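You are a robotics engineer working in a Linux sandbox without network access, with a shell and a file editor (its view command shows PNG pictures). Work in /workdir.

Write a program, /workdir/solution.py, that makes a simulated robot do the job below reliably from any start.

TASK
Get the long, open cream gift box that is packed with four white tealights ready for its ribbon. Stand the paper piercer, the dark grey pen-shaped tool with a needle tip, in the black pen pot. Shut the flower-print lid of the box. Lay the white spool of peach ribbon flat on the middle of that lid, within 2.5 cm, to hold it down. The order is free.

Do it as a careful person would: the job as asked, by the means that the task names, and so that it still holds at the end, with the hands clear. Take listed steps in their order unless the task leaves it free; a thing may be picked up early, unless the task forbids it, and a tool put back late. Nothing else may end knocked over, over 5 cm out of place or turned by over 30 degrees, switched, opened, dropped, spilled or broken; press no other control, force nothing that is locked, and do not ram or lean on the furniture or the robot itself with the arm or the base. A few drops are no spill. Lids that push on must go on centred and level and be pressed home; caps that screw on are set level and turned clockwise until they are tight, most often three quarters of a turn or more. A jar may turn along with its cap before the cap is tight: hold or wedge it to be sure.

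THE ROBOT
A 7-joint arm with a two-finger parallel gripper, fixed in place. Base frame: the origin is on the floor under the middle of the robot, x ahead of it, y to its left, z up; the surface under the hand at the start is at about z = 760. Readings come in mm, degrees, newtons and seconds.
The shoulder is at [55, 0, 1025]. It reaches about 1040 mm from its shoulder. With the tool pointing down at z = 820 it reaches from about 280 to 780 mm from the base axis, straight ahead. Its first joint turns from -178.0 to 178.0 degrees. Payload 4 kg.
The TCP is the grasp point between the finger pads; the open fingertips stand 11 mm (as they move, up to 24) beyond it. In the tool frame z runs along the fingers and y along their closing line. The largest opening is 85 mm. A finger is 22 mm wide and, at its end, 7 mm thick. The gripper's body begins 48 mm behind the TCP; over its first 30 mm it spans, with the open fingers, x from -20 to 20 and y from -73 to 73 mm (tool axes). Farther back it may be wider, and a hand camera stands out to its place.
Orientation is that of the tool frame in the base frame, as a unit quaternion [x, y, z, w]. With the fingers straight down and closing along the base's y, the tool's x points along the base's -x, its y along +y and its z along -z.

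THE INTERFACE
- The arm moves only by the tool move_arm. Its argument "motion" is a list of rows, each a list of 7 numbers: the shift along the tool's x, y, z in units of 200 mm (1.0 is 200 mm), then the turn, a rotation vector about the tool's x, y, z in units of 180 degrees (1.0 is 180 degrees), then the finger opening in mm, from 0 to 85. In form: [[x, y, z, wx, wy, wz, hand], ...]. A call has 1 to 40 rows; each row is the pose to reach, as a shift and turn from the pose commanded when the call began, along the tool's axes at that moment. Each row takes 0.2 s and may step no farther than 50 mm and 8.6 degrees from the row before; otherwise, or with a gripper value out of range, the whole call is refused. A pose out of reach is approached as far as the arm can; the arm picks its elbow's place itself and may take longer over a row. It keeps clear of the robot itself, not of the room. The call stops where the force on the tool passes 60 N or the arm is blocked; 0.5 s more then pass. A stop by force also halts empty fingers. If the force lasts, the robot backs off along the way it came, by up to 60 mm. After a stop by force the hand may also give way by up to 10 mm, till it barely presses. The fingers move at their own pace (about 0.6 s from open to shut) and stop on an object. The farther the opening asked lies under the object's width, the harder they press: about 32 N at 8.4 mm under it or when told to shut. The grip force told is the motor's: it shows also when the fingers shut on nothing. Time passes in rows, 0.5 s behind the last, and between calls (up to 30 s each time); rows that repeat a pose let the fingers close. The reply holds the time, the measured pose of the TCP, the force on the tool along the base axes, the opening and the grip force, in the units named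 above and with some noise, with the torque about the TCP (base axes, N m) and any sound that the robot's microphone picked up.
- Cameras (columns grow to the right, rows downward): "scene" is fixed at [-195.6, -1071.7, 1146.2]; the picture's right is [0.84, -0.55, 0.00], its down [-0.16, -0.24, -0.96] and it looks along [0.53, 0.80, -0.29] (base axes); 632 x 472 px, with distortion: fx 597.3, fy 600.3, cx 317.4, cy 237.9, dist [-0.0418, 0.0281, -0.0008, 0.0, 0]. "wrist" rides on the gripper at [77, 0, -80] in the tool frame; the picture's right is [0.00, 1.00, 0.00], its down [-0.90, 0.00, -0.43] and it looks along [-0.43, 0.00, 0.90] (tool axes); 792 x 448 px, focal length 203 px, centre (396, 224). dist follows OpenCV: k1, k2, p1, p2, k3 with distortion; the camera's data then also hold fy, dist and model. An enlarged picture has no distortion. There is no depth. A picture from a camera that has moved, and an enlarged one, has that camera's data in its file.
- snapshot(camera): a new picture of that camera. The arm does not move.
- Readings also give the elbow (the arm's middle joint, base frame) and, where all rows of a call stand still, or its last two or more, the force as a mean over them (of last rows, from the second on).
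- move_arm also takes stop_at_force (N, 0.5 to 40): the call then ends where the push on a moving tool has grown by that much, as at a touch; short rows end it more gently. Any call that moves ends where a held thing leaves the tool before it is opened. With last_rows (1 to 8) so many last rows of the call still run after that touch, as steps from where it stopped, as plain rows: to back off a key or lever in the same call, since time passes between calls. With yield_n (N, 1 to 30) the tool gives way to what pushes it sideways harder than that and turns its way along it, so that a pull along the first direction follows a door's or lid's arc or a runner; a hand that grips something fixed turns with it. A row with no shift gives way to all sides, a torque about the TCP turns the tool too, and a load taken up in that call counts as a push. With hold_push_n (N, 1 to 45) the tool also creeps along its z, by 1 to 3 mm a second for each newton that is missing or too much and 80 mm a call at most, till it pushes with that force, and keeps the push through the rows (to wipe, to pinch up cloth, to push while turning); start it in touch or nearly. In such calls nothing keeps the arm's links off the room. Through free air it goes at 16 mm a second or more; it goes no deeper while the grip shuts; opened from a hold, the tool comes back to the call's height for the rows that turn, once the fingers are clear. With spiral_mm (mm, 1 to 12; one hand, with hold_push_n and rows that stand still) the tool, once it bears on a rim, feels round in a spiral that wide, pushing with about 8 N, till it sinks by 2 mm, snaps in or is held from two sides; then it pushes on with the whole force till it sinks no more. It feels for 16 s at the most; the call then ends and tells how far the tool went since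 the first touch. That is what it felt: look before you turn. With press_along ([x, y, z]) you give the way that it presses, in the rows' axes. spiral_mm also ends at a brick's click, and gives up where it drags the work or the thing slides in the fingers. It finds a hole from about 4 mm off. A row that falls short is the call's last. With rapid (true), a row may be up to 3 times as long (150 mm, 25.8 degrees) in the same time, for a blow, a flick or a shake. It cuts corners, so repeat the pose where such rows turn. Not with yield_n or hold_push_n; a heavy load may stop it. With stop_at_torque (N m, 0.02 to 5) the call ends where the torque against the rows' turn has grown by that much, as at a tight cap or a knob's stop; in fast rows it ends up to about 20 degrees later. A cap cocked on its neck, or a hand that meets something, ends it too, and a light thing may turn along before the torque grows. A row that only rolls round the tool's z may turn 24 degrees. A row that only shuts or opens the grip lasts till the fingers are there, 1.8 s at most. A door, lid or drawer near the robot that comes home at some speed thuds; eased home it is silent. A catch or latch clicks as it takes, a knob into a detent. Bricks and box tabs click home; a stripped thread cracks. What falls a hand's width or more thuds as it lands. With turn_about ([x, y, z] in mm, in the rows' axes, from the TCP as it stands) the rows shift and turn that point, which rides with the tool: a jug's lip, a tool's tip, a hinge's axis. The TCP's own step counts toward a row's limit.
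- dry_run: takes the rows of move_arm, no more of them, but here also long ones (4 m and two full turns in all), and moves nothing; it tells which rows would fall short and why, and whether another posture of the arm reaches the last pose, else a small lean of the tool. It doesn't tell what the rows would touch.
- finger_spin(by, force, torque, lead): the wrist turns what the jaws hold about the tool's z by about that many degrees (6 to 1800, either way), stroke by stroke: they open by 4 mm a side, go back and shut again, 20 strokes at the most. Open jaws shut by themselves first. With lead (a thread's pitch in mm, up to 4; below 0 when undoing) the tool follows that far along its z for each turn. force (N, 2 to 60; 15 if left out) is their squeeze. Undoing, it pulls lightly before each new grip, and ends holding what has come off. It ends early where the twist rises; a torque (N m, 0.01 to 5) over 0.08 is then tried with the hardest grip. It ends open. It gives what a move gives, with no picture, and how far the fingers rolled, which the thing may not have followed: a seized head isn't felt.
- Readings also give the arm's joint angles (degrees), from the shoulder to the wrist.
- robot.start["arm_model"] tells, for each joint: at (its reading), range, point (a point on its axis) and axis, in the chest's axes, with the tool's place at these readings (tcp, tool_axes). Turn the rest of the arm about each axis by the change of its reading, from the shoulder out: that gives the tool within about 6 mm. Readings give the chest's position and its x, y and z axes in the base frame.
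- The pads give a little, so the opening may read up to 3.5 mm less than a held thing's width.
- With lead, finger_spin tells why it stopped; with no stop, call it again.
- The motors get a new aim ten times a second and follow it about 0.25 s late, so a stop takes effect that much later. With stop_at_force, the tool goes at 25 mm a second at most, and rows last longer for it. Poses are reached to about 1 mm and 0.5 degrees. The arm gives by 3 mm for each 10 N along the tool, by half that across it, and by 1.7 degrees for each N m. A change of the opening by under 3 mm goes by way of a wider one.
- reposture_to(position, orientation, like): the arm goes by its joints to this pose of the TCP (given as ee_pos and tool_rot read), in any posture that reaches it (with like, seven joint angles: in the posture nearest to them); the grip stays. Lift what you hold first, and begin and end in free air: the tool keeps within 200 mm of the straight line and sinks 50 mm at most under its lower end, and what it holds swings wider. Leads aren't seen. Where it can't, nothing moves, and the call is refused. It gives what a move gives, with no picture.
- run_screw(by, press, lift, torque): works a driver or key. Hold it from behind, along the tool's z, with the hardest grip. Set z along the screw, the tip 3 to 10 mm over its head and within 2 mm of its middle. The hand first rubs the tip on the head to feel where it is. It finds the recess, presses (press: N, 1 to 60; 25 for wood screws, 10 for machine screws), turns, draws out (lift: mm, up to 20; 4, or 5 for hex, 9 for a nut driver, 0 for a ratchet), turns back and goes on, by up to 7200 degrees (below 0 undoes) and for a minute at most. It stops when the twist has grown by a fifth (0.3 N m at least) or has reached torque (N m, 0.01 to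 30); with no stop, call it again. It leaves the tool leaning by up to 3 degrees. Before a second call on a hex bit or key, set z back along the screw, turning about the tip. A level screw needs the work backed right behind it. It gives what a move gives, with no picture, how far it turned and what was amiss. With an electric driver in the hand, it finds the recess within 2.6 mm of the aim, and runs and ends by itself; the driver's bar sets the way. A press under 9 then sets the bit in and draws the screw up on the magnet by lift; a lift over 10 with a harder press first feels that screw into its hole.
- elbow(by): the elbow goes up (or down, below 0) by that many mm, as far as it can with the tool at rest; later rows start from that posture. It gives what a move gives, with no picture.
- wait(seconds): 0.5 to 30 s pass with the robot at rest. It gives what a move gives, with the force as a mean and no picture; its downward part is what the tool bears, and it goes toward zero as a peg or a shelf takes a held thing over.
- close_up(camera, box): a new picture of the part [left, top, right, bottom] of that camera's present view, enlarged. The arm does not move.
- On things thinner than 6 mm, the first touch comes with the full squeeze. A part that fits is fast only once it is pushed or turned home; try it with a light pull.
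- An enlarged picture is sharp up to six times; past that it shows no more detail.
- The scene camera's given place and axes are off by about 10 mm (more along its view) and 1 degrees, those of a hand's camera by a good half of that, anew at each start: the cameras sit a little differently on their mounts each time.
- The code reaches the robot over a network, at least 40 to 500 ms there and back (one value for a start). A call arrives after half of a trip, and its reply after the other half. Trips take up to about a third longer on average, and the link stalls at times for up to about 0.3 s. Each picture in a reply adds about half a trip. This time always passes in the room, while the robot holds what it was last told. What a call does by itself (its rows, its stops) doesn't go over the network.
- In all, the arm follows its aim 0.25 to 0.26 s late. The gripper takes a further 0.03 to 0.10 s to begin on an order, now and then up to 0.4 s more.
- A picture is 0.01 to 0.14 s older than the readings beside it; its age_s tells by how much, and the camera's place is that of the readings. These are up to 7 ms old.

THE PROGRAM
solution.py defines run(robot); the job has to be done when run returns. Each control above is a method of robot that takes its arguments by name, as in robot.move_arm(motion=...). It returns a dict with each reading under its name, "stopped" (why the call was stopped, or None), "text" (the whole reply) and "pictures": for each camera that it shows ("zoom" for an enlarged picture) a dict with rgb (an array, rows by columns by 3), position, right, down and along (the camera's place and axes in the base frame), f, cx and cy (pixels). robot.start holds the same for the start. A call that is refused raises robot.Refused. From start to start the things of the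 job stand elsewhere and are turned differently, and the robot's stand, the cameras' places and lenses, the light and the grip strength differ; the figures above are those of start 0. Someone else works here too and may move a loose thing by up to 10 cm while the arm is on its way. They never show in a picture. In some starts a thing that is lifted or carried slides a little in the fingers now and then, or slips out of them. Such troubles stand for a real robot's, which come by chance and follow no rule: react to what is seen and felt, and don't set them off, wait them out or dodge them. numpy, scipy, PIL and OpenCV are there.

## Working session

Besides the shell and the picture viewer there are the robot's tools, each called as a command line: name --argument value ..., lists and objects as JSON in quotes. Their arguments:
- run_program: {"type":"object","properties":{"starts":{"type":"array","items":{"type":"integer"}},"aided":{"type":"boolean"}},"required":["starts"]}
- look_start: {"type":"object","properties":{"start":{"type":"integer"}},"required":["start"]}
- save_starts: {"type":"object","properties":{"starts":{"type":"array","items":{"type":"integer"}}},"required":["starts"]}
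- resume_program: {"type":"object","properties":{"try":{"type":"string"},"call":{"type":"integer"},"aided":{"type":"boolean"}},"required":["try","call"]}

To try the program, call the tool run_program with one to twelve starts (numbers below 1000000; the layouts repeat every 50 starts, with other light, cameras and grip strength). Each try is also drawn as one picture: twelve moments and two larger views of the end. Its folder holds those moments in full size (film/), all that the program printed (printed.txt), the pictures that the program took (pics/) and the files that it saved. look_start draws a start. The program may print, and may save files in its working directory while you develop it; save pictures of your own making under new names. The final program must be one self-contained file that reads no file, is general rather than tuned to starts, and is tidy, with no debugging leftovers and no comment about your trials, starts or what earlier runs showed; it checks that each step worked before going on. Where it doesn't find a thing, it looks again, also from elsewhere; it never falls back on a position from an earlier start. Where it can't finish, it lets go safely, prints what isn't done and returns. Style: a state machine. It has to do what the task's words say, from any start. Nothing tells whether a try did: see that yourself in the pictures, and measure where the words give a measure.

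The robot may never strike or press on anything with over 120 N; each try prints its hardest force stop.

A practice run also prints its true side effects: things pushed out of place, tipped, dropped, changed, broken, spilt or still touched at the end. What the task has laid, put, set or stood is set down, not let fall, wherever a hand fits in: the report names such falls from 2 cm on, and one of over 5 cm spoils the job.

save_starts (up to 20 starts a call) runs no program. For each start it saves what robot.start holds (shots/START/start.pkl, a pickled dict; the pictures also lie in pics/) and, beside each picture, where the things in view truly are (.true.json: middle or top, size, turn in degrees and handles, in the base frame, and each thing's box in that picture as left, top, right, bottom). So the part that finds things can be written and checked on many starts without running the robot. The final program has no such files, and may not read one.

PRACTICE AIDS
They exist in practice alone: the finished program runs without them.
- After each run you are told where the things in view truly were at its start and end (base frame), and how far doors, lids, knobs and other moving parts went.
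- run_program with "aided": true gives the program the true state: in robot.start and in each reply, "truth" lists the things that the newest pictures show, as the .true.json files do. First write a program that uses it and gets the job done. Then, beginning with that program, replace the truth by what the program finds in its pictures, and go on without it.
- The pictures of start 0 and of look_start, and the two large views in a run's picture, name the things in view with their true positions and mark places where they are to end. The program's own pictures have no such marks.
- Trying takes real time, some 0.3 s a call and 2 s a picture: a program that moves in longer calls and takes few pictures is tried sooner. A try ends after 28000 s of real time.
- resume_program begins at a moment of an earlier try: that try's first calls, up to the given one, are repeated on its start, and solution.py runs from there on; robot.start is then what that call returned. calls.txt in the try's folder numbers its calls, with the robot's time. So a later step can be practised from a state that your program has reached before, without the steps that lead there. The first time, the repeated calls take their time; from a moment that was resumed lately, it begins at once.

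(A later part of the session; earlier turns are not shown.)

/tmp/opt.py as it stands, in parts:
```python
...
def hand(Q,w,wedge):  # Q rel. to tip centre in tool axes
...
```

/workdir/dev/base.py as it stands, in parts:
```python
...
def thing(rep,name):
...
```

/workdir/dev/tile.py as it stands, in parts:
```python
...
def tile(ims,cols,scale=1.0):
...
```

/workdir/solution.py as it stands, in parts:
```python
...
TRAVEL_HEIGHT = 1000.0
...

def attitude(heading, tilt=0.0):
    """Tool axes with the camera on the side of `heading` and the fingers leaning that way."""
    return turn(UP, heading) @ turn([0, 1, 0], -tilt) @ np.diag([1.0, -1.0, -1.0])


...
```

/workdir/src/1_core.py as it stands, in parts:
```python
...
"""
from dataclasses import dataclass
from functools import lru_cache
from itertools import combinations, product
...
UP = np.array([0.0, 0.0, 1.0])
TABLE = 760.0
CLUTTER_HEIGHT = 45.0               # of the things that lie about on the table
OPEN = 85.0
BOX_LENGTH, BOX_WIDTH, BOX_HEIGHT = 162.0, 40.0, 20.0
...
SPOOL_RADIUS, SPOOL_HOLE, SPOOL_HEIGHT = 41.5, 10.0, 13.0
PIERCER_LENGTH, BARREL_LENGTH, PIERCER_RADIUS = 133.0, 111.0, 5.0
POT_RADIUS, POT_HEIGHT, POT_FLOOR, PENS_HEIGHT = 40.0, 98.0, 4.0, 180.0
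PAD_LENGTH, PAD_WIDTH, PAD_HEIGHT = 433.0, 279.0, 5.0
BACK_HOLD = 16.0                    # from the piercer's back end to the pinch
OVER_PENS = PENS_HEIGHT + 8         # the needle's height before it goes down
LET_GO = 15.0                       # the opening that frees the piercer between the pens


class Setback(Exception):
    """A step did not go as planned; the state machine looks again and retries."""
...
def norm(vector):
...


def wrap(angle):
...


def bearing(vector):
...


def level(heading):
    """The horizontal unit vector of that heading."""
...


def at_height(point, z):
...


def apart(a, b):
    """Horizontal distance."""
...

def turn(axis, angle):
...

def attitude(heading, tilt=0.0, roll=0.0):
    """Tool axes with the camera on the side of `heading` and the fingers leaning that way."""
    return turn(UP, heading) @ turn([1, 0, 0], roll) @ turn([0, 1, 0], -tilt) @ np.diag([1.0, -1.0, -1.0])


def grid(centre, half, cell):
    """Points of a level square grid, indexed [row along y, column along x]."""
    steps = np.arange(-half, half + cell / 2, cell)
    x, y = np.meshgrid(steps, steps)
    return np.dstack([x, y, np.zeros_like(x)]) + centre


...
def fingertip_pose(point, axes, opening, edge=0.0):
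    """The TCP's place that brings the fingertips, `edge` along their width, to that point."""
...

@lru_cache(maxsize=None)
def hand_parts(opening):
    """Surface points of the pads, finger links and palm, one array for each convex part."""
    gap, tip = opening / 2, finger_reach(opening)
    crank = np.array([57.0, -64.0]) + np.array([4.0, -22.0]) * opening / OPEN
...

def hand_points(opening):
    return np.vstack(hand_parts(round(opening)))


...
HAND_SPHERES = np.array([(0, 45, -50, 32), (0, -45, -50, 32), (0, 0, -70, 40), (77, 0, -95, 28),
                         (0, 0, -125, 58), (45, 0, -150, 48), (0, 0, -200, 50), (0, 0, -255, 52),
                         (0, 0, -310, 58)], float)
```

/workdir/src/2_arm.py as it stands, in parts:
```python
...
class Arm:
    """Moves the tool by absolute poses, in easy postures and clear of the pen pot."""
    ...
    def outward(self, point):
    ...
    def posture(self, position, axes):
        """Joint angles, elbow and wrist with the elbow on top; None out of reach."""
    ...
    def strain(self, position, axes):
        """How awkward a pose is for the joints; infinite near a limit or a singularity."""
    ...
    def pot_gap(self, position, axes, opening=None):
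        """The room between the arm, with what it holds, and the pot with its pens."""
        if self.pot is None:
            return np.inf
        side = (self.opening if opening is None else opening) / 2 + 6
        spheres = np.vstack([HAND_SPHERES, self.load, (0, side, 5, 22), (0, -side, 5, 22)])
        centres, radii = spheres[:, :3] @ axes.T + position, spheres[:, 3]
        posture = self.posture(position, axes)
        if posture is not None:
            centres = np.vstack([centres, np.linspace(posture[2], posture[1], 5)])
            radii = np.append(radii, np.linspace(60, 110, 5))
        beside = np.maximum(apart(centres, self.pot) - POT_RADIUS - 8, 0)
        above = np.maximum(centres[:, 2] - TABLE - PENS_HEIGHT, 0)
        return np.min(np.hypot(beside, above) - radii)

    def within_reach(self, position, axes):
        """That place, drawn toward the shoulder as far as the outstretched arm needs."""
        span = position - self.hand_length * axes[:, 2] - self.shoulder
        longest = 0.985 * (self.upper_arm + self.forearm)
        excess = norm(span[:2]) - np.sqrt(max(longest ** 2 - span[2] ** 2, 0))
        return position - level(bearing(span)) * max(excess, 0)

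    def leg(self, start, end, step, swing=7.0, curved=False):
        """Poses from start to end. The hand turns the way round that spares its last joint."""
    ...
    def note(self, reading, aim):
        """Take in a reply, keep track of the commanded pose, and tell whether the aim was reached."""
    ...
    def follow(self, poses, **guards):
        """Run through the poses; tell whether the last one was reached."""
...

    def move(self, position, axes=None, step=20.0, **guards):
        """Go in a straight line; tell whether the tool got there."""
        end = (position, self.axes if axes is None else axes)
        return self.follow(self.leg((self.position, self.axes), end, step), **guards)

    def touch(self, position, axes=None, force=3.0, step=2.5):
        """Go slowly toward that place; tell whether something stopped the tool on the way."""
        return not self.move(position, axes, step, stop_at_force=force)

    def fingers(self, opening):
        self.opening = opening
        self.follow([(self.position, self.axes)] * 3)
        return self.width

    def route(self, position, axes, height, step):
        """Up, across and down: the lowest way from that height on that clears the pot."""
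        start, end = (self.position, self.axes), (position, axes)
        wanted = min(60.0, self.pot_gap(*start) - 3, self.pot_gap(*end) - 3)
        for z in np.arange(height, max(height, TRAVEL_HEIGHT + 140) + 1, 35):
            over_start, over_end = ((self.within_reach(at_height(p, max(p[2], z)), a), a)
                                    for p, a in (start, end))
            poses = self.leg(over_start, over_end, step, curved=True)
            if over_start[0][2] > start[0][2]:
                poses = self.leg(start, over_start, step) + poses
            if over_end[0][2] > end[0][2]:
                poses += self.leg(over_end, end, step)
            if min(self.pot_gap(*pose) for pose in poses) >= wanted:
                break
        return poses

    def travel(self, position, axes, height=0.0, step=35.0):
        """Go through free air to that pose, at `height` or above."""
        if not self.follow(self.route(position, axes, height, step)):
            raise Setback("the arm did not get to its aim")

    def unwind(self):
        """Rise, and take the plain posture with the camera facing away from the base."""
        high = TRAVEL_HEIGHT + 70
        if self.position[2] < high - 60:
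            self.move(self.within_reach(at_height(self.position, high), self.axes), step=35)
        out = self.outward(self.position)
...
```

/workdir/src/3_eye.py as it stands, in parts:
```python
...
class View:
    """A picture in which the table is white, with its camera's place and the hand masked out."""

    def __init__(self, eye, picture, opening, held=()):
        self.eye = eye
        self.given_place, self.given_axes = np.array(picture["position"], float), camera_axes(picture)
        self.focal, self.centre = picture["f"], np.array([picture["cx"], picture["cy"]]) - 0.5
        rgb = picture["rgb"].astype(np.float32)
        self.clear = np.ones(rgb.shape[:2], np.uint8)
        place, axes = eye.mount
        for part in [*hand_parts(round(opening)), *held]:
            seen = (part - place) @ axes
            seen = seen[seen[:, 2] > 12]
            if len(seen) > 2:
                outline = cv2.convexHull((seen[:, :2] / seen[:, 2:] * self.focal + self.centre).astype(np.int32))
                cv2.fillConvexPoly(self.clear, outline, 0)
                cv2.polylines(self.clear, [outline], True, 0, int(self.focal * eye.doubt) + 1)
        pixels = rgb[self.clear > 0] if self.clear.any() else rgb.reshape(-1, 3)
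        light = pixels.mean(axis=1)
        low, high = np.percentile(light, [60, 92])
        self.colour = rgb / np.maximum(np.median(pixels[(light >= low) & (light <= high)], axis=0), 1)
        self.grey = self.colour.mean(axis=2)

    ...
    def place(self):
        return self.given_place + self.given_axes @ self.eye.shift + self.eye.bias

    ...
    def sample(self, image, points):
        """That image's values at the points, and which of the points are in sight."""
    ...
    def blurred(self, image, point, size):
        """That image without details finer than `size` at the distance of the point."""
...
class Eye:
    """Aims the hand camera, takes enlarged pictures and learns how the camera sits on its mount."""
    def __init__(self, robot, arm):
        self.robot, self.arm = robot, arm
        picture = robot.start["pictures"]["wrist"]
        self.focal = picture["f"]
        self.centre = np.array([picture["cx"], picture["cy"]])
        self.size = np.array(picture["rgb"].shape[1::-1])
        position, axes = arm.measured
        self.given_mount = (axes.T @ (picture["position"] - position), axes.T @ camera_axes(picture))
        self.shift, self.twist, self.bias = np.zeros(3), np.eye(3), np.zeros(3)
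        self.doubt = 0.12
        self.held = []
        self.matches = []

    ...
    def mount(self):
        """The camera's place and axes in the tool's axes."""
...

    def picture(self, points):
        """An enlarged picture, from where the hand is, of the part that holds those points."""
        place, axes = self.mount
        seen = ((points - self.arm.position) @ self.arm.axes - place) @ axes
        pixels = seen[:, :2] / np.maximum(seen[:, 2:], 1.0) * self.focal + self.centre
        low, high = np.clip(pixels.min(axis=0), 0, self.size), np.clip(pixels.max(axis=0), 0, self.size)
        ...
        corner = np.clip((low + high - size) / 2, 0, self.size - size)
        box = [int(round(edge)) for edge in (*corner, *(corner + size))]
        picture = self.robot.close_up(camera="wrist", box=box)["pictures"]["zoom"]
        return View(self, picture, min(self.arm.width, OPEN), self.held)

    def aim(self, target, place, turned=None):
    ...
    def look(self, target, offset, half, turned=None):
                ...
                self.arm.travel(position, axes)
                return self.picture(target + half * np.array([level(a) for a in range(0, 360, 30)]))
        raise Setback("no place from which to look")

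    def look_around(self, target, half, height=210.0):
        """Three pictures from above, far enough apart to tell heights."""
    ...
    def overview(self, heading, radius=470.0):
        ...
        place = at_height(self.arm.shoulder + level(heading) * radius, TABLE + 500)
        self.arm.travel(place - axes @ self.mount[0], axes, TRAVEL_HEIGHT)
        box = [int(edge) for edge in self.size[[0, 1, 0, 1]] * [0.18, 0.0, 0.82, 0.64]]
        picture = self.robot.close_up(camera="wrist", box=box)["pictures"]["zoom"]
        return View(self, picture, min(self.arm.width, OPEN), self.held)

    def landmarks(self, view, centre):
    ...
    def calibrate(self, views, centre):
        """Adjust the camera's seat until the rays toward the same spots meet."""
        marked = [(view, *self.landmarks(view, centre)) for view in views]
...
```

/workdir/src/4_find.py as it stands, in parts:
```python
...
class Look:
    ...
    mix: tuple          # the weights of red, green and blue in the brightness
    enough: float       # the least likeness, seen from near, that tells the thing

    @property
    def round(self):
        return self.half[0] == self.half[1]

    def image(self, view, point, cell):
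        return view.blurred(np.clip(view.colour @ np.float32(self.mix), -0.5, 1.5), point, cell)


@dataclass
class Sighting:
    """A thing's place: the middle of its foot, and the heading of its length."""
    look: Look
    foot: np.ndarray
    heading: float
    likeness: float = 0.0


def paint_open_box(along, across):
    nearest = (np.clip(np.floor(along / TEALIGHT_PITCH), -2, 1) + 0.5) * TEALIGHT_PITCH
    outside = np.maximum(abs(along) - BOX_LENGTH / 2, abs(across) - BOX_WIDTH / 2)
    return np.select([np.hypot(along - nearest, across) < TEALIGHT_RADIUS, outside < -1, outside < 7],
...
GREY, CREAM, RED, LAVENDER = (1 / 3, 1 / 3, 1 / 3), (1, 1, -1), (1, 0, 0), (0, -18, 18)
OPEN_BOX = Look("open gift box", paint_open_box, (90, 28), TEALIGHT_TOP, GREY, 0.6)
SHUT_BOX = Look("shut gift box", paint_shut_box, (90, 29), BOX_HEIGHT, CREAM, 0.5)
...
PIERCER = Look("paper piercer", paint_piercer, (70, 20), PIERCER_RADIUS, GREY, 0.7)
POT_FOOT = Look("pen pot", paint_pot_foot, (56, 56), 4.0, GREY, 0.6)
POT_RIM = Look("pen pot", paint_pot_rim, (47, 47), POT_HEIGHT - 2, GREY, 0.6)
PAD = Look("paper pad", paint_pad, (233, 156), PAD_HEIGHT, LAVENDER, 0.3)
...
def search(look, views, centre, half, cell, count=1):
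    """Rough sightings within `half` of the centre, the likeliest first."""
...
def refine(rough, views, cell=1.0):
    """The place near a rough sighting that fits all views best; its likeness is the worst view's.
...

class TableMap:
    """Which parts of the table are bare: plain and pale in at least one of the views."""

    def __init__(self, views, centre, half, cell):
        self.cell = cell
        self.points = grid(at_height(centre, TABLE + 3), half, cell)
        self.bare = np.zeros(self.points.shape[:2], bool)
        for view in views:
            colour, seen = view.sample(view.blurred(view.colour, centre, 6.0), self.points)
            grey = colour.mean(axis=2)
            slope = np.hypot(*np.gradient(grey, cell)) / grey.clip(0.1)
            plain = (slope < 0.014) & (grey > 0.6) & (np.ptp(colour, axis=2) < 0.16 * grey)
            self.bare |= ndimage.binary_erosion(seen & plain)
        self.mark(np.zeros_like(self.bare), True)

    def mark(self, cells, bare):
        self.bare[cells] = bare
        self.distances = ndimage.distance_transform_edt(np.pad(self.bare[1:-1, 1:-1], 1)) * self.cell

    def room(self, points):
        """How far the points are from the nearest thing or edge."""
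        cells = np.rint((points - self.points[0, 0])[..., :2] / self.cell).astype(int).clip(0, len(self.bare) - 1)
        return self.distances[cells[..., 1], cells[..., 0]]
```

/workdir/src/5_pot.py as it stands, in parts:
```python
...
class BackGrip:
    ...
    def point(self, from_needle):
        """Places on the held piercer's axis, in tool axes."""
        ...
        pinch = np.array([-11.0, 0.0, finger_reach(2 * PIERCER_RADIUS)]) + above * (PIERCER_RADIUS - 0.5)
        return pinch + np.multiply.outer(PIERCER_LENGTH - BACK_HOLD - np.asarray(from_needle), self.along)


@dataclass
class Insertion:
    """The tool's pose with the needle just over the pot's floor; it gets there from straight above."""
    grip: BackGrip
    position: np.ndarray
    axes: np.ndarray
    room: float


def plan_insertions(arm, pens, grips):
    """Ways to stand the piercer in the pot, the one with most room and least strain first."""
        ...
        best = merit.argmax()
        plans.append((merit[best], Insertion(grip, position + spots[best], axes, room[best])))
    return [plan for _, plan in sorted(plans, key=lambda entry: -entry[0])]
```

View /workdir/view/a.png

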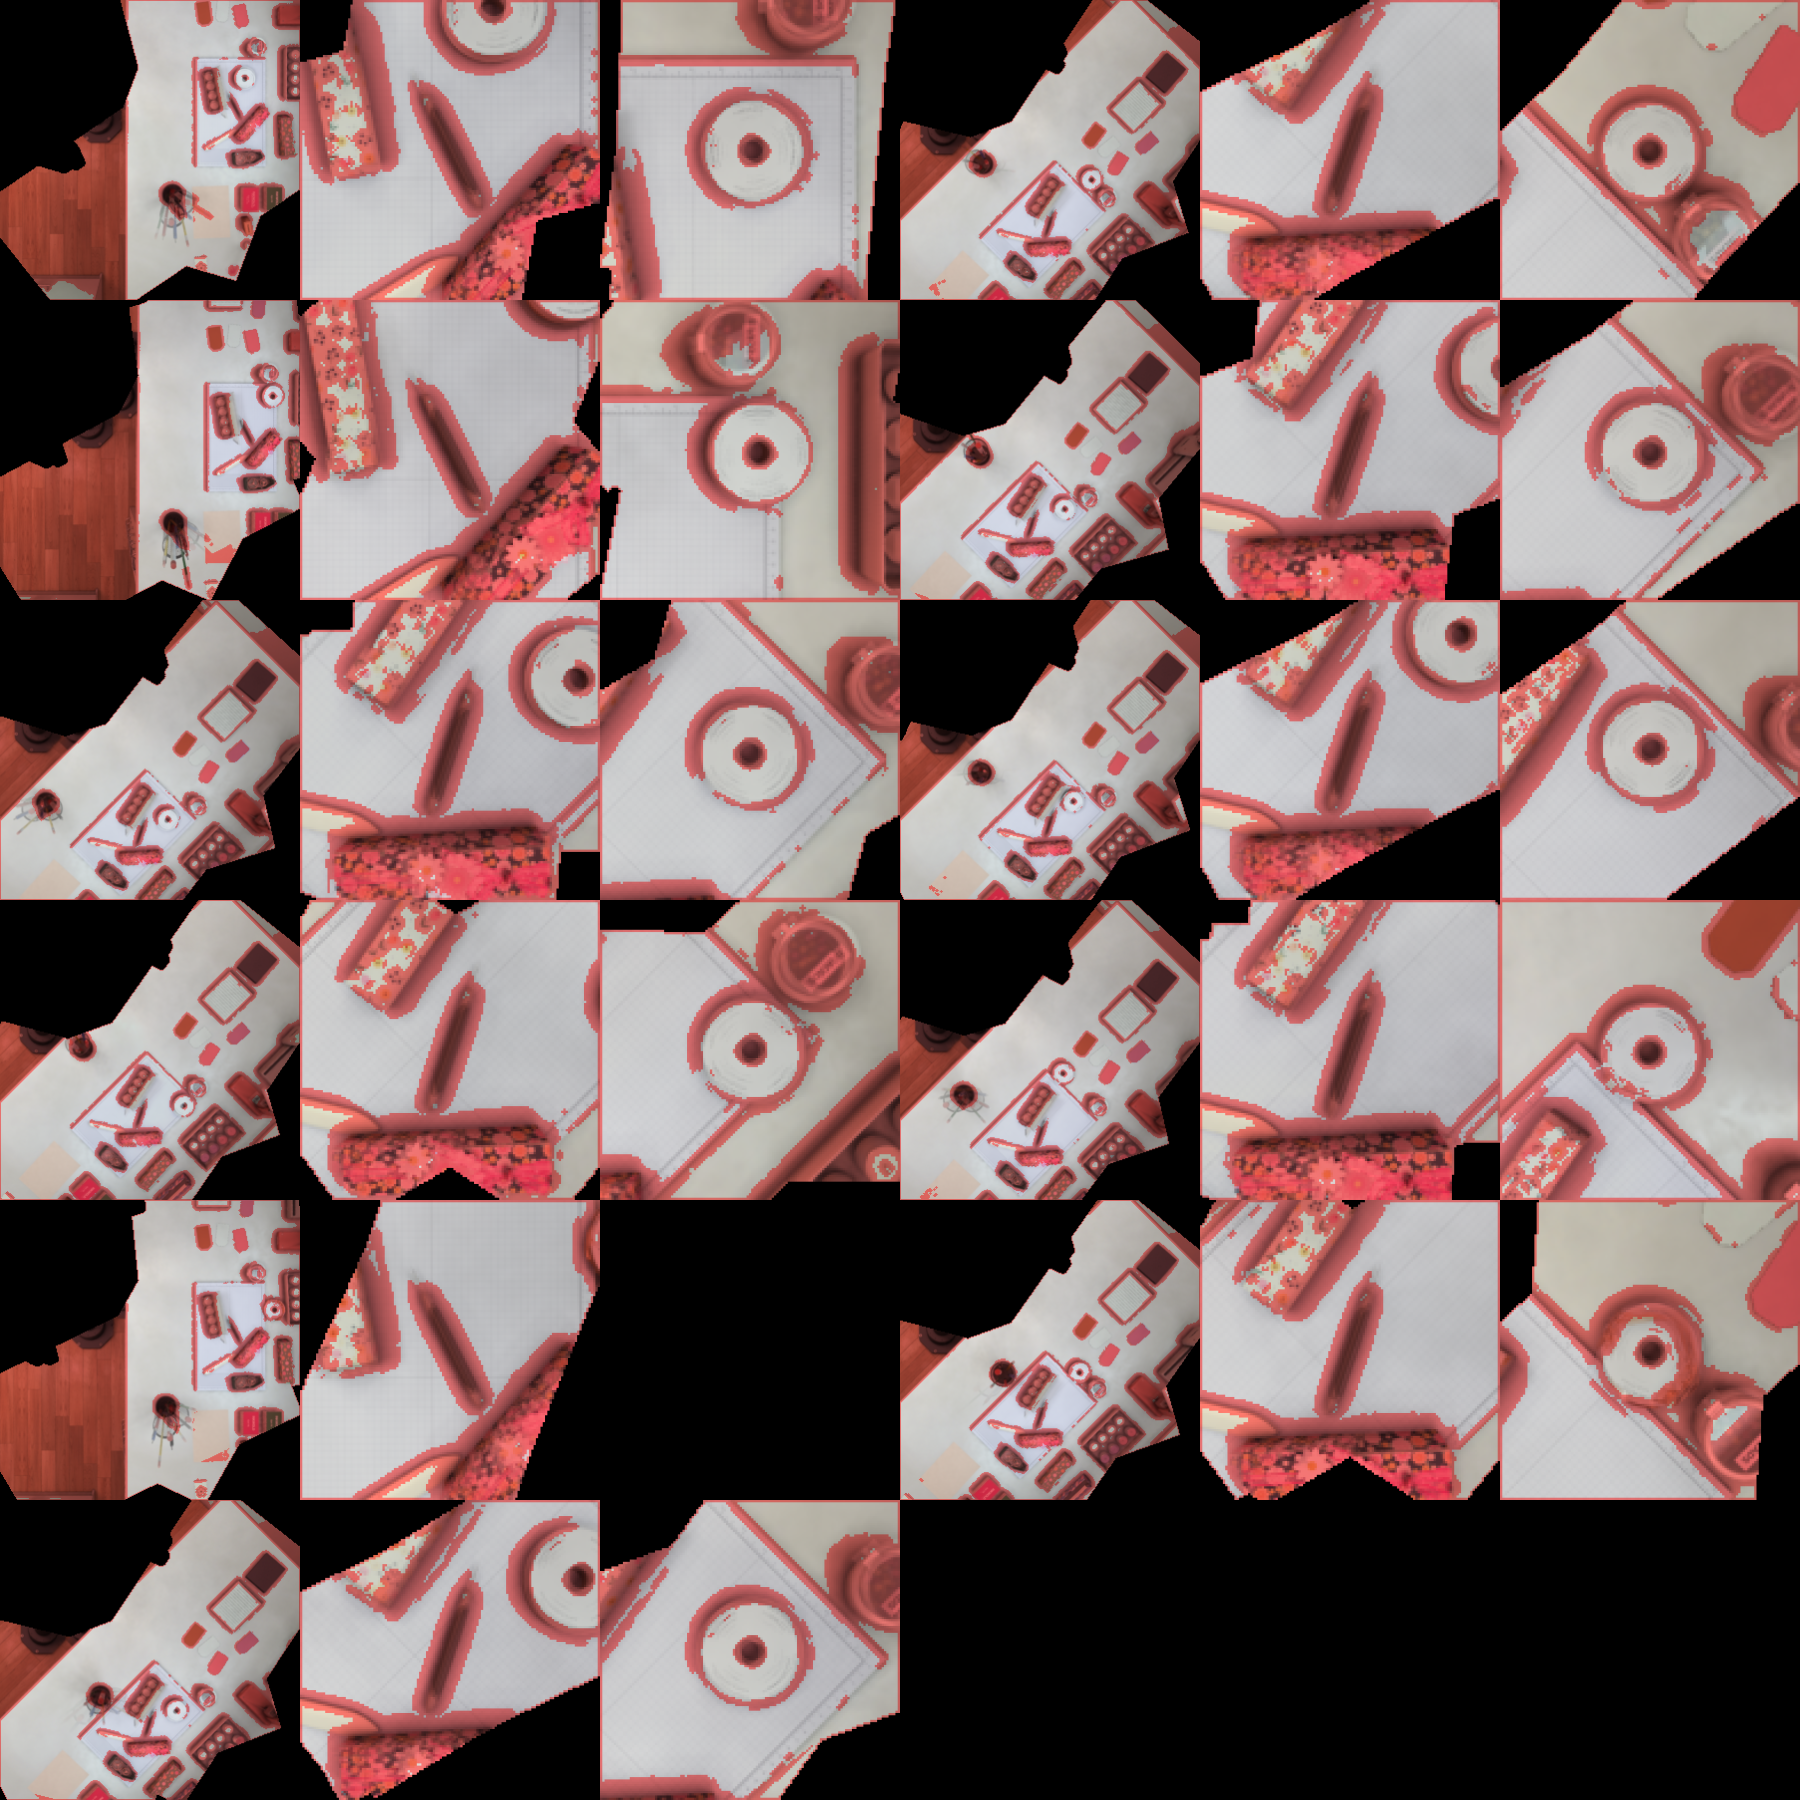

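```bash
cd /workdir; python - <<'E'
p='src/1_core.py'; s=open(p).read()
s=s.replace('''def attitude(heading, tilt=0.0, roll=0.0):''','''def attitude(heading, tilt=0.0):''').replace(''' @ turn([1, 0, 0], roll)''','')
s=s.replace('''LET_GO = 15.0                       # the opening that frees the piercer between the pens
''','''ROUND_PIERCER = 24.0                # the opening with which the fingers go down round it
LET_GO = 15.0                       # the opening that frees it between the pens
ON_SPOOL = 72.0                     # the opening asked to hold the spool
''')
s=s.replace('''def grid(centre''','''def ring(centre, radius):
    return centre + radius * np.array([level(heading) for heading in range(0, 360, 30)])


def grid(centre''')
s=s.replace('''def hand_points(opening):
    return np.vstack(hand_parts(round(opening)))
''','''@lru_cache(maxsize=None)
def hand_points(opening):
    return np.vstack(hand_parts(opening))
''')
open(p,'w').write(s)

p='src/2_arm.py'; s=open(p).read()
s=s.replace('''    @property
    def width(self):
        return self.reading["width"]
''','''    @property
    def pose(self):
        return self.position, self.axes

    @property
    def width(self):
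        return self.reading["width"]

    @property
    def holding(self):
        return self.width > self.opening + 6
''')
s=s.replace('''        """The room between the arm, with what it holds, and the pot with its pens."""
        if self.pot is None:
            return np.inf
''','''        """The room between the arm, with what it holds, and the pens; a pot not yet found may be anywhere."""
''')
s=s.replace('''        beside = np.maximum(apart(centres, self.pot) - POT_RADIUS - 8, 0)
''','''        beside = 0 if self.pot is None else np.maximum(apart(centres, self.pot) - POT_RADIUS - 8, 0)
''')
s=s.replace('''    def within_reach(self''','''    def effort(self, poses, opening, gap=25.0):
        """The worst strain of those poses; infinite where one of them comes too near the pot."""
        worst = max(self.strain(*pose) for pose in poses)
        if worst < np.inf and min(self.pot_gap(*pose, opening) for pose in poses) < gap:
            return np.inf
        return worst

    def within_reach(self''')
i=s.index('    def move(self')
s=s[:i]+'''    def move(self, position, axes=None, step=20.0, **guards):
        """Go in a straight line; tell whether the tool got there."""
        return self.follow(self.leg(self.pose, (position, self.axes if axes is None else axes), step), **guards)

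    def touch(self, position, axes=None, force=3.0, step=2.5):
        """Go slowly toward that place; tell whether something stopped the tool on the way."""
        return not self.move(position, axes, step, stop_at_force=force)

    def fingers(self, opening):
        self.opening = opening
        self.follow([self.pose] * 3)
        return self.width

    def weight(self):
        """The downward pull on the tool at rest."""
        return -self.robot.wait(seconds=1.5)["force"][2]

    def route(self, start, end, height=0.0, step=35.0):
        """Up, across and down: the lowest way from that height on that clears the pot."""
        wanted = min(60.0, self.pot_gap(*start) - 3, self.pot_gap(*end) - 3)
        lowest = max(height, min(start[0][2], end[0][2]))
        for z in np.arange(lowest, max(lowest, TABLE + 380) + 1, 35):
            over_start, over_end = ((self.within_reach(at_height(p, max(p[2], z)), a), a)
                                    for p, a in (start, end))
            poses = self.leg(over_start, over_end, step, curved=True)
            if over_start[0][2] > start[0][2]:
                poses = self.leg(start, over_start, step) + poses
            if over_end[0][2] > end[0][2]:
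                poses += self.leg(over_end, end, step)
            if min(self.pot_gap(*pose) for pose in poses) >= wanted:
                break
        return poses

    def travel(self, position, axes, height=TABLE + 95):
        """Take the empty hand through free air to that pose; if it sticks, by way of the plain posture."""
        if not self.follow(self.route(self.pose, (position, axes), height)):
            self.unwind()
            if not self.follow(self.route(self.pose, (position, axes), height)):
                raise Setback("the arm did not get to its aim")

    def carry(self, poses):
        if not (self.follow(poses) and self.holding):
            raise Setback("the arm did not get to its aim" if self.holding else "what was held slipped out")

    def unwind(self):
        """Rise, and take the plain posture: elbow on top, camera facing away from the base."""
        out = self.outward(self.position)
        position, axes = at_height(self.shoulder + level(out) * 450, TABLE + 310), attitude(out, 10)
        if not self.follow(self.route(self.pose, (position, axes), TABLE + 160)):
            self.move(self.within_reach(at_height(self.position, position[2]), self.axes))
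        with suppress(self.robot.Refused):
            self.note(self.robot.reposture_to(
                position=position.tolist(), orientation=Rotation.from_matrix(axes).as_quat().tolist(),
                like=self.posture(position, axes)[0].tolist()), (position, axes))
'''
open(p,'w').write(s)
p='src/1_core.py'; s=open(p).read()
s=s.replace('from dataclasses import dataclass\n','from collections import Counter\nfrom contextlib import suppress\nfrom dataclasses import dataclass, replace\n')
open(p,'w').write(s)

p='src/3_eye.py'; s=open(p).read()
s=s.replace('def __init__(self, eye, picture, opening, held=()):','def __init__(self, eye, picture, opening, held=()):')
s=s.replace(' + self.eye.bias','').replace('self.shift, self.twist, self.bias = np.zeros(3), np.eye(3), np.zeros(3)','self.shift, self.twist = np.zeros(3), np.eye(3)').replace('        self.held = []\n','')
s=s.replace('''    def picture(self, points):
        """An enlarged picture, from where the hand is, of the part that holds those points."""''','''    def picture(self, points, held=()):
        """An enlarged picture, from where the hand is, of the part that holds those points."""''')
s=s.replace('''        box = [int(round(edge)) for edge in (*corner, *(corner + size))]
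        picture = self.robot.close_up(camera="wrist", box=box)["pictures"]["zoom"]
        return View(self, picture, min(self.arm.width, OPEN), self.held)
''','''        return self.enlarged([*corner, *(corner + size)], held)
''')
s=s.replace('''    def picture(self, points, held=()):''','''    def enlarged(self, box, held=()):
        reply = self.robot.close_up(camera="wrist", box=[int(round(edge)) for edge in box])
        return View(self, reply["pictures"]["zoom"], min(self.arm.width, OPEN), held)

    def picture(self, points, held=()):''')
s=s.replace('''self.picture(target + half * np.array([level(a) for a in range(0, 360, 30)]))''','self.picture(ring(target, half))')
s=s.replace('''        self.arm.travel(place - axes @ self.mount[0], axes, TRAVEL_HEIGHT)
        box = [int(edge) for edge in self.size[[0, 1, 0, 1]] * [0.18, 0.0, 0.82, 0.64]]
        picture = self.robot.close_up(camera="wrist", box=box)["pictures"]["zoom"]
        return View(self, picture, min(self.arm.width, OPEN), self.held)
''','''        self.arm.travel(place - axes @ self.mount[0], axes, TABLE + 240)
        return self.enlarged(np.tile(self.size, 2) * [0.18, 0.0, 0.82, 0.64])
''')
s=s.replace('''        """Adjust the camera's seat until the rays toward the same spots meet."""''','''        """Adjust the camera's seat until the rays toward the same spots meet; tell whether they do."""''')
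open(p,'w').write(s)

p='src/4_find.py'; s=open(p).read()
s=s.replace('''    enough: float       # the least likeness, seen from near, that tells the thing
''','''    enough: float       # the least likeness, seen from near, that tells the thing
    afar: object = None     # another look that serves better from far off
''')
s=s.replace('''    likeness: float = 0.0
''','''    likeness: float = 0.0

    def offsets(self, points):
        """Those points along, across and over the thing."""
        return (points - self.foot) @ turn(UP, self.heading)
''')
s=s.replace('''POT_HEIGHT - 2, GREY, 0.6)''','''POT_HEIGHT - 2, GREY, 0.5, POT_FOOT)''')
i=s.index('class TableMap')
s=s[:i]+'''class TableMap:
    """Which parts of the table are bare: plain, pale and hardly tinted in at least one of the views."""

    def __init__(self, views, centre, half, cell, tint):
        self.cell = cell
        self.points = grid(at_height(centre, TABLE + 3), half, cell)
        self.bare = np.zeros(self.points.shape[:2], bool)
        for view in views:
            colour, seen = view.sample(view.blurred(view.colour, centre, 6.0), self.points)
            grey = colour.mean(axis=2)
            slope = np.hypot(*np.gradient(grey, cell)) / grey.clip(0.1)
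            plain = (slope < 0.014) & (grey > 0.6) & (np.ptp(colour, axis=2) < tint * grey)
            self.bare |= ndimage.binary_erosion(seen & plain)
        self.distances = None

    def mark(self, bare=False, taken=False):
        """Correct the map by what is known, and measure its distances."""
        speck = cv2.getStructuringElement(cv2.MORPH_ELLIPSE, (2 * int(7 / self.cell) + 1,) * 2)
        free = ndimage.binary_opening((self.bare | bare) & np.logical_not(taken), speck)
        self.distances = (ndimage.distance_transform_edt(free) - ndimage.distance_transform_edt(~free)) * self.cell

    def room(self, points):
        """How far the points are from the nearest thing or edge; below zero within a thing or its shadow."""
        cells = np.rint((points - self.points[0, 0])[..., :2] / self.cell).astype(int).clip(0, len(self.bare) - 1)
        return self.distances[cells[..., 1], cells[..., 0]]

    def crowding(self, points, margin=0.0):
        """How deep those points reach into things; the lower a point, the more it counts."""
        lowness = np.clip((TABLE + CLUTTER_HEIGHT - points[:, 2]) / (CLUTTER_HEIGHT - 15), 0, 1)
        return np.max(np.maximum(margin - self.room(points), 0) * lowness)


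def beyond_pad(pad, points):
    """How far the points lie outside the pad's edge; below zero on the pad."""
    beyond = abs(pad.offsets(points)[..., :2]) - [PAD_LENGTH / 2, PAD_WIDTH / 2]
    return norm(beyond.clip(0)) + beyond.max(axis=-1).clip(None, 0)


def beside_piercer(piercer, points):
    """How far the points lie from the piercer's axis."""
    along, across = np.moveaxis(abs(piercer.offsets(points)[..., :2]), -1, 0)
    return np.hypot((along - PIERCER_LENGTH / 2).clip(0), across)


class Scout:
    """Surveys the table and finds things on it, wherever they have got to."""

    def __init__(self, arm, eye):
        self.arm, self.eye = arm, eye
        self.surveys = 0
        self.overviews = []
        self.area = None
        self.pad = None
        self.places = {}

    def survey(self):
        """Picture the table from high up; later surveys sweep wider and from other places."""
        wider = 17.5 * min(self.surveys, 3)
        self.surveys += 1
        headings = np.arange(-95 - wider, 11 + wider, 35)
        self.arm.unwind()
        if self.arm.outward(self.arm.position) > headings.mean():
            headings = headings[::-1]
        self.overviews = [self.eye.overview(heading) for heading in headings]
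        rim = self.arm.shoulder + 950 * np.array([level(heading) for heading in headings])
        low, high = rim.min(axis=0), rim.max(axis=0)
        self.area = at_height((low + high) / 2, TABLE + 3), np.max(high - low) / 2 + 100

    def likeliest(self, looks, views, centre, half, count=3):
        """Places within reach at which the views suggest the thing."""
        found = [sighting for look in looks for sighting in search(look.afar or look, views, centre, half, 2.5, count)
                 if sighting.likeness > 0.7 * look.enough and apart(sighting.foot, self.arm.shoulder) < 960]
        return [sighting.foot for sighting in sorted(found, key=lambda s: -s.likeness)[:count]]

    def leads(self, looks):
        """Places at which to look: where the thing was, round about there, then all over the table."""
        place = self.places.get(looks[0].name)
        if place is None:
            yield from self.likeliest(looks, self.overviews, *self.area)
        else:
            yield place
            inward = -level(self.arm.outward(place))
            wide = self.eye.look(place, UP * 420 + inward * 80, 320)
            yield from self.likeliest(looks, [wide], at_height(place, TABLE + 3), 240, 2)
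        self.survey()
        yield from self.likeliest(looks, self.overviews, *self.area)

    def locate(self, *looks, half=115.0, confirm=lambda sighting, views: True):
        """A close sighting of a thing that has one of those looks, and the views that show it."""
        for place in self.leads(looks):
            views = self.eye.look_around(place + UP * looks[0].height, half)
            found = max((refine(search(look, views, place, 40, 2.0)[0], views) for look in looks),
                        key=lambda sighting: sighting.likeness - sighting.look.enough)
            if found.likeness >= found.look.enough and confirm(found, views):
                self.places[found.look.name] = found.foot
                return found, views
        raise Setback(f"the {looks[0].name} was not found")

    def find_pad(self, view, near):
        self.pad = refine(search(PAD, [view], at_height(near, TABLE), 250, 5.0)[0], [view], 2.0)

    def settled(self, sighting):
        """That sighting, set on the table or the pad if it is about that high."""
        ground = TABLE + PAD_HEIGHT * (beyond_pad(self.pad, sighting.foot) < 0)
        return replace(sighting, foot=at_height(sighting.foot, ground)) if sighting.foot[2] < ground + 4 else sighting
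'''
open(p,'w').write(s)

p='src/5_pot.py'; s=open(p).read()
s=s.replace('''        return pinch + np.multiply.outer(PIERCER_LENGTH - BACK_HOLD - np.asarray(from_needle), self.along)
''','''        return pinch + np.multiply.outer(PIERCER_LENGTH - BACK_HOLD - np.asarray(from_needle), self.along)

    def pose(self, piercer):
        axes = attitude(piercer.heading, self.tilt)
        pinch = piercer.foot - level(piercer.heading) * (BARREL_LENGTH / 2 - BACK_HOLD)
        return fingertip_pose(pinch, axes, ROUND_PIERCER, -11), axes

    def raising(self, position, heading):
        """Poses that lift the piercer a little and swing it upright, its needle low over the table."""
        attitudes = [attitude(heading, self.tilt - swing) for swing in (0, 0, *range(6, 91, 6))]
        lifts = [10] + [20 + ((attitudes[0] - axes) @ self.point(0))[2] for axes in attitudes[1:]]
        return [(position + UP * lift, axes) for lift, axes in zip(lifts, attitudes)]
''')
s=s.replace('''    """The tool's pose with the needle just over the pot's floor; it gets there from straight above."""
    grip: BackGrip
    position: np.ndarray
    axes: np.ndarray
    room: float
''','''    """The tool's pose with the needle on the pot's floor; it gets there from straight above."""
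    grip: BackGrip
    position: np.ndarray
    axes: np.ndarray
    room: float

    @property
    def hover(self):
        return self.position + UP * (OVER_PENS - POT_FLOOR), self.axes
''')
s=s.replace('''        plans.append((merit[best], Insertion(grip, position + spots[best], axes, room[best])))''','''        plans.append((merit[best], Insertion(grip, position + at_height(spots[best], POT_FLOOR), axes, room[best])))''')
open(p,'w').write(s)
E
cat > src/6_plan.py <<'E'


# --------------------------------------------------------------------------
# Choosing grips
# --------------------------------------------------------------------------

def placed_hand(pose, opening):
    """Points of the hand and of the wrist's underside at that pose."""
    position, axes = pose
    wrist = HAND_SPHERES[2:, :3] @ axes.T - np.outer(HAND_SPHERES[2:, 3], UP)
    return np.vstack([hand_points(opening)[::3] @ axes.T, wrist]) + position


def cheapest(options, what):
    """Of (cost, option) pairs, the option with the least finite cost."""
    cost, option = min(options, key=lambda entry: entry[0], default=(np.inf, None))
    if cost == np.inf:
        raise Setback(f"there is no way to {what}")
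    return option


def plan_lid_push(arm, box):
    """Poses for the shut fingertips: down behind the open lid, then round its hinge onto the box."""
    back = level(box.heading)
    hinge = box.foot + back * BOX_WIDTH / 2 + UP * BOX_HEIGHT
    places = [hinge + back * 36 + UP * 70, hinge + back * 36 + UP * 24]
    for angle in np.radians(np.arange(115, 4, -5)):
        places.append(hinge + 30 * (UP * np.sin(angle) - back * np.cos(angle)) + back * np.sin(angle) + UP * np.cos(angle))
    options = []
    for side, tilt in [(180, 0), *product([0], range(0, 41, 5))]:
        axes = attitude(box.heading + side, tilt)
        poses = [(fingertip_pose(place, axes, 0, 11 if side else -11), axes) for place in places]
        options.append((arm.effort(poses[::4], 0) + (tilt / 20) ** 2 + side / 180, poses))
    return cheapest(options, "reach the lid")


def plan_top_grip(arm, table, piercer, failed):
    """A pose with the fingers on both sides of the barrel, clear of its neighbours."""
    options = []
    for shift, side, tilt in product(range(-24, 33, 8), (0, 180), range(-30, 51, 5)):
        axes = attitude(piercer.heading + side, tilt)
        spot = piercer.foot + level(piercer.heading) * shift
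        position = fingertip_pose(spot, axes, ROUND_PIERCER, -np.clip(tilt, -11, 11))
        cost = (arm.effort([(position, axes), (position + UP * 50, axes)], ROUND_PIERCER) + (tilt / 25) ** 2
                + abs(shift) / 30 + table.crowding(placed_hand((position, axes), ROUND_PIERCER), -3) / 2
                + 3 * sum(apart(position, place) < 14 for place in failed))
        options.append((cost, (position, axes)))
    return cheapest(options, "reach the piercer")


def back_grip_cost(arm, table, insertion, piercer, margin):
    """How awkward it is to take the piercer by its back end as it lies, and to bring it over the pot."""
    grip = insertion.grip
    position, axes = grip.pose(piercer)
    body = grip.point(np.arange(0, PIERCER_LENGTH, 20.0)) @ axes.T + position
    if table.crowding(np.vstack([body, placed_hand((position, axes), ROUND_PIERCER)]), margin) > 0:
        return np.inf
    raising = grip.raising(position, piercer.heading)
    cost = arm.effort([(position, axes), (position + UP * 50, axes), *raising[4::4]], ROUND_PIERCER, 15 + margin)
    if cost == np.inf:
        return cost
    return cost + max(arm.strain(*pose) for pose in arm.route(raising[-1], insertion.hover))


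def moved_along(pose, before, after):
    """The tool's pose when the thing in its grip has gone from one place to another."""
    spin = turn(UP, after.heading - before.heading)
    return after.foot + spin @ (pose[0] - before.foot), spin @ pose[1]


def plan_staging(arm, table, insertion, piercer, top_grip):
    """A bare place for the piercer, and a heading there, at which its back end can be taken."""
    spots = table.points[::7, ::7].reshape(-1, 3)
    spots = spots[(table.room(spots) > 50) & (apart(spots, arm.pot) > 150) & (apart(spots, arm.pot) < 480)]
    rough = []
    for spot, heading in product(spots, range(0, 360, 15)):
        if table.room(spot + np.outer([-190, -130, -65, 80], level(heading))).min() > 35:
            staged = Sighting(PIERCER, at_height(spot, TABLE), heading)
            cost = (arm.strain(*insertion.grip.pose(staged)) + arm.strain(*moved_along(top_grip, piercer, staged))
                    + apart(spot, piercer.foot) / 300 + apart(spot, arm.pot) / 400)
            if cost < np.inf:
                rough.append((cost, staged))
    options = []
    for cost, staged in sorted(rough, key=lambda entry: entry[0]):
        laying = moved_along(top_grip, piercer, staged)
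        cost += arm.effort([laying], ROUND_PIERCER, 65)
        if cost < np.inf:
            cost += back_grip_cost(arm, table, insertion, staged, 25)
        if cost < np.inf:
            way = arm.route(top_grip, laying, top_grip[0][2] + CLUTTER_HEIGHT)
            cost += max(arm.strain(*pose) + (pose[0][2] - TABLE) / 60 for pose in way)
        if cost < np.inf:
            options.append((cost, staged))
        if len(options) == 25:
            break
    return cheapest(options, "lay the piercer ready")


@dataclass(frozen=True)
class SpoolGrip:
    """The lying spool taken across its rim. It is twisted and shifted if the pad's edge is in its groove."""
    heading: float
    tilt: float
    twist: float = 0.0
    shift: float = 0.0

    def pose(self, foot, spin=0.0):
        """The fingertips' lowest corners level with that foot, the pads beside its middle."""
        axes, edge = attitude(self.heading + spin, self.tilt), min(self.tilt / 2, 7)
        return fingertip_pose(foot, axes, OPEN, -edge) + UP * np.sin(np.radians(self.tilt)) * (11 - edge), axes

    def entry(self, foot):
        """The open fingers barely span the spool, so they come down behind its middle and slide in."""
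        return self.pose(foot - level(self.heading) * 28 + UP * 7)

    def freeing(self, foot, away):
        """Poses in which a finger swings round and wedges the pad off, and the spool then draws away."""
        shares = np.linspace(0, 1, 17)[1:]
        return ([self.pose(foot + away * self.shift * 0.4 * max(2 * share - 1, 0), self.twist * share)
                 for share in shares]
                + [self.pose(foot + away * self.shift * (0.4 + 0.6 * share) + UP * 3 * share, self.twist)
                   for share in shares[3::4]])


def away_from_pad(pad, spool):
    """The way off the pad's edge if that may be caught between the spool's flanges, else None."""
    if spool.foot[2] > TABLE + PAD_HEIGHT or not 0 < beyond_pad(pad, spool.foot) < SPOOL_RADIUS + 2:
        return None
    return level(max(range(0, 360, 2), key=lambda heading: beyond_pad(pad, spool.foot + level(heading))))


def plan_spool_grip(arm, table, pad, spool, failed):
    """The grip that keeps the fingers clear of the spool's neighbours and off the pad's edge."""
    away, options = away_from_pad(pad, spool), []
    if away is None:
        grips = [SpoolGrip(heading, tilt) for heading, tilt in product(range(0, 360, 10), range(0, 56, 5))]
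    else:
        grips = [SpoolGrip(bearing(away) + side + skew, tilt, way * angle - skew, shift)
                 for side, skew, tilt, way, angle, shift
                 in product((0, 180), (-15, 0, 15), range(0, 56, 5), (1, -1), (62, 52), (34, 22, 10))]
    for grip in grips:
        poses, cost = [grip.entry(spool.foot), grip.pose(spool.foot)], (grip.tilt / 25) ** 2
        if away is not None:
            poses += grip.freeing(spool.foot, away)[7::4]
            cost += (table.crowding(ring(spool.foot + away * grip.shift, SPOOL_RADIUS), -6) / 4 + (34 - grip.shift) / 12
                     + (62 - abs(wrap(2 * (grip.heading + grip.twist - bearing(away))) / 2)) / 5)
        cost += arm.effort([*poses, grip.entry(spool.foot + UP * 45)], OPEN)
        if cost < np.inf:
            fingertips = spool.foot + np.outer([-46, 46], level(grip.heading + 90))
            on_pad = spool.foot[2] < TABLE + 3 and beyond_pad(pad, fingertips).min() < 15
            cost += (max(table.crowding(placed_hand(pose, OPEN), -3) for pose in poses) / 2 + 10 * on_pad
                     + 4 * sum(abs(wrap(grip.heading + grip.twist - other.heading - other.twist)) < 25 for other in failed))
        options.append((cost, grip))
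    return cheapest(options, "reach the spool")


def plan_draw(arm, table, grip, foot, away):
    """A long, rising way off the pad, on which loose ribbon comes clear of its edge."""
    options = []
    for veer, length in product(range(-105, 106, 15), (220, 160)):
        way = level(bearing(away) + veer)
        feet = [foot + way * 45 + UP * 35, foot + way * length + UP * (CLUTTER_HEIGHT + 2)]
        for spin in (0, grip.twist):
            poses = [grip.pose(place, spin) for place in feet]
            low = np.vstack([ring(foot + way * distance + UP * rise, SPOOL_RADIUS) for distance, rise in ((20, 15), (45, 35))])
            cost = arm.effort(poses, OPEN) + table.crowding(low, -6) / 4 + (veer / 50) ** 2 + (220 - length) / 20
            options.append((cost, poses))
    return cheapest(options, "draw the spool off the pad")


def plan_laying(arm, grip, lid):
    """The grip turned so that the hand suits the lid's middle, and a place before it that shows the lid."""
    options = []
    for spin in range(-180, 180, 10):
        turned = replace(grip, heading=grip.heading + spin)
        before = turned.pose(lid - level(turned.heading) * 95 + UP * 30)
        options.append((arm.effort([before, turned.pose(lid)], OPEN, 45) + (spin / 120) ** 2, (turned, before)))
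    return cheapest(options, "bring the spool over the lid")
E
cat > src/7_job.py <<'E'


# --------------------------------------------------------------------------
# The state machine
# --------------------------------------------------------------------------

SURVEY, LID, PIERCER_IN_POT, SPOOL_ON_LID = (
    "surveying the table", "shutting the lid", "standing the piercer in the pot", "laying the spool on the lid")
PATIENCE = {SURVEY: 4, LID: 6, PIERCER_IN_POT: 14, SPOOL_ON_LID: 9}


class Job:
    """Each state is a method that returns the next one. A setback leads to `recover`."""

    def __init__(self, robot):
        self.robot = robot
        self.arm = Arm(robot)
        self.eye = Eye(robot, self.arm)
        self.scout = Scout(self.arm, self.eye)
        self.step, self.done, self.setbacks = SURVEY, set(), Counter()
        self.box = self.piercer = self.spool = None
        self.table = self.nearby = None
        self.insertions, self.insertion, self.mark = [], None, None
        self.spool_grip = None
        self.taken_from = None
        self.failed_pinches, self.failed_insertions, self.failed_spool_grips = [], [], []

    def run(self):
        state = self.choose_step
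        while state and self.setbacks.total() <= sum(PATIENCE.values()):
            try:
                state = state()
            except (Setback, self.robot.Refused) as trouble:
                print(f"While {self.step}: {trouble}.")
                self.setbacks[self.step] += 1
                state = self.recover
        undone = [step for step in (LID, PIERCER_IN_POT, SPOOL_ON_LID) if step not in self.done]
        print(f"Not done: {'; '.join(undone)}." if undone else "The box is ready for its ribbon.")

    # ---- between the steps

    def choose_step(self):
        """The first step that is still to do, has what it needs, and has not been given up."""
        for step, needs, state in ((SURVEY, set(), self.survey),
                                   (LID, {SURVEY}, self.shut_lid),
                                   (PIERCER_IN_POT, {SURVEY}, self.find_piercer),
                                   (SPOOL_ON_LID, {LID}, self.find_spool)):
            if step not in self.done and needs <= self.done and self.setbacks[step] < PATIENCE[step]:
                self.step = step
                return state
        return self.withdraw

    def step_done(self):
        self.done.add(self.step)
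        return self.choose_step

    def recover(self):
        """Put back whatever is still held, and clear the hand."""
        arm = self.arm
        if self.taken_from is not None and arm.holding:
            position, axes = self.taken_from
            arm.follow(arm.route(arm.pose, (position + UP * CLUTTER_HEIGHT, axes), step=25))
            arm.touch(position - UP * 5, axes, force=5, step=4)
        self.release(OPEN if arm.opening > ROUND_PIERCER else ROUND_PIERCER, UP * 50)
        arm.unwind()
        return self.choose_step

    def withdraw(self):
        self.arm.unwind()

    def release(self, opening, retreat):
        self.arm.fingers(opening)
        self.taken_from, self.arm.load = None, np.zeros((0, 4))
        self.arm.move(self.arm.position + retreat, step=6)
        self.arm.opening = OPEN

    # ---- getting to know the table

    def survey(self):
        """Picture the table, learn the camera's seat over the box, and find the pad and the pot."""
        arm, eye, scout = self.arm, self.eye, self.scout
        scout.survey()
        box, overview = max(((search(look, [view], *scout.area, 3.0)[0], view)
                             for look, view in product([OPEN_BOX], scout.overviews)), key=lambda pair: pair[0].likeness)
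        out = arm.outward(box.foot)
        views = [eye.look(box.foot, UP * 330 + level(out + side) * 80 - level(out) * 40, 200, turned)
                 for turned, side in ((70, -100), (0, 180), (-70, 100))]
        if not eye.calibrate([overview, *views], box.foot):
            raise Setback("the pictures do not agree")
        scout.find_pad(overview, box.foot)
        self.find_pot()
        return self.step_done

    def find_pot(self):
        self.arm.pot = None
        pot, _ = self.scout.locate(POT_RIM, half=90)
        self.arm.pot = at_height(pot.foot, TABLE)

    # ---- the lid

    def find_box(self):
        """Tell whether the lid is shut. The box's heading points to its hinge."""
        box, views = self.scout.locate(OPEN_BOX, SHUT_BOX)
        if self.box is None:
            self.eye.calibrate(views, box.foot)
            box = refine(box, views)
        ends = (box.heading + 90, box.heading - 90)
        return box, ends
E
echo
```

```text
(no output)
```

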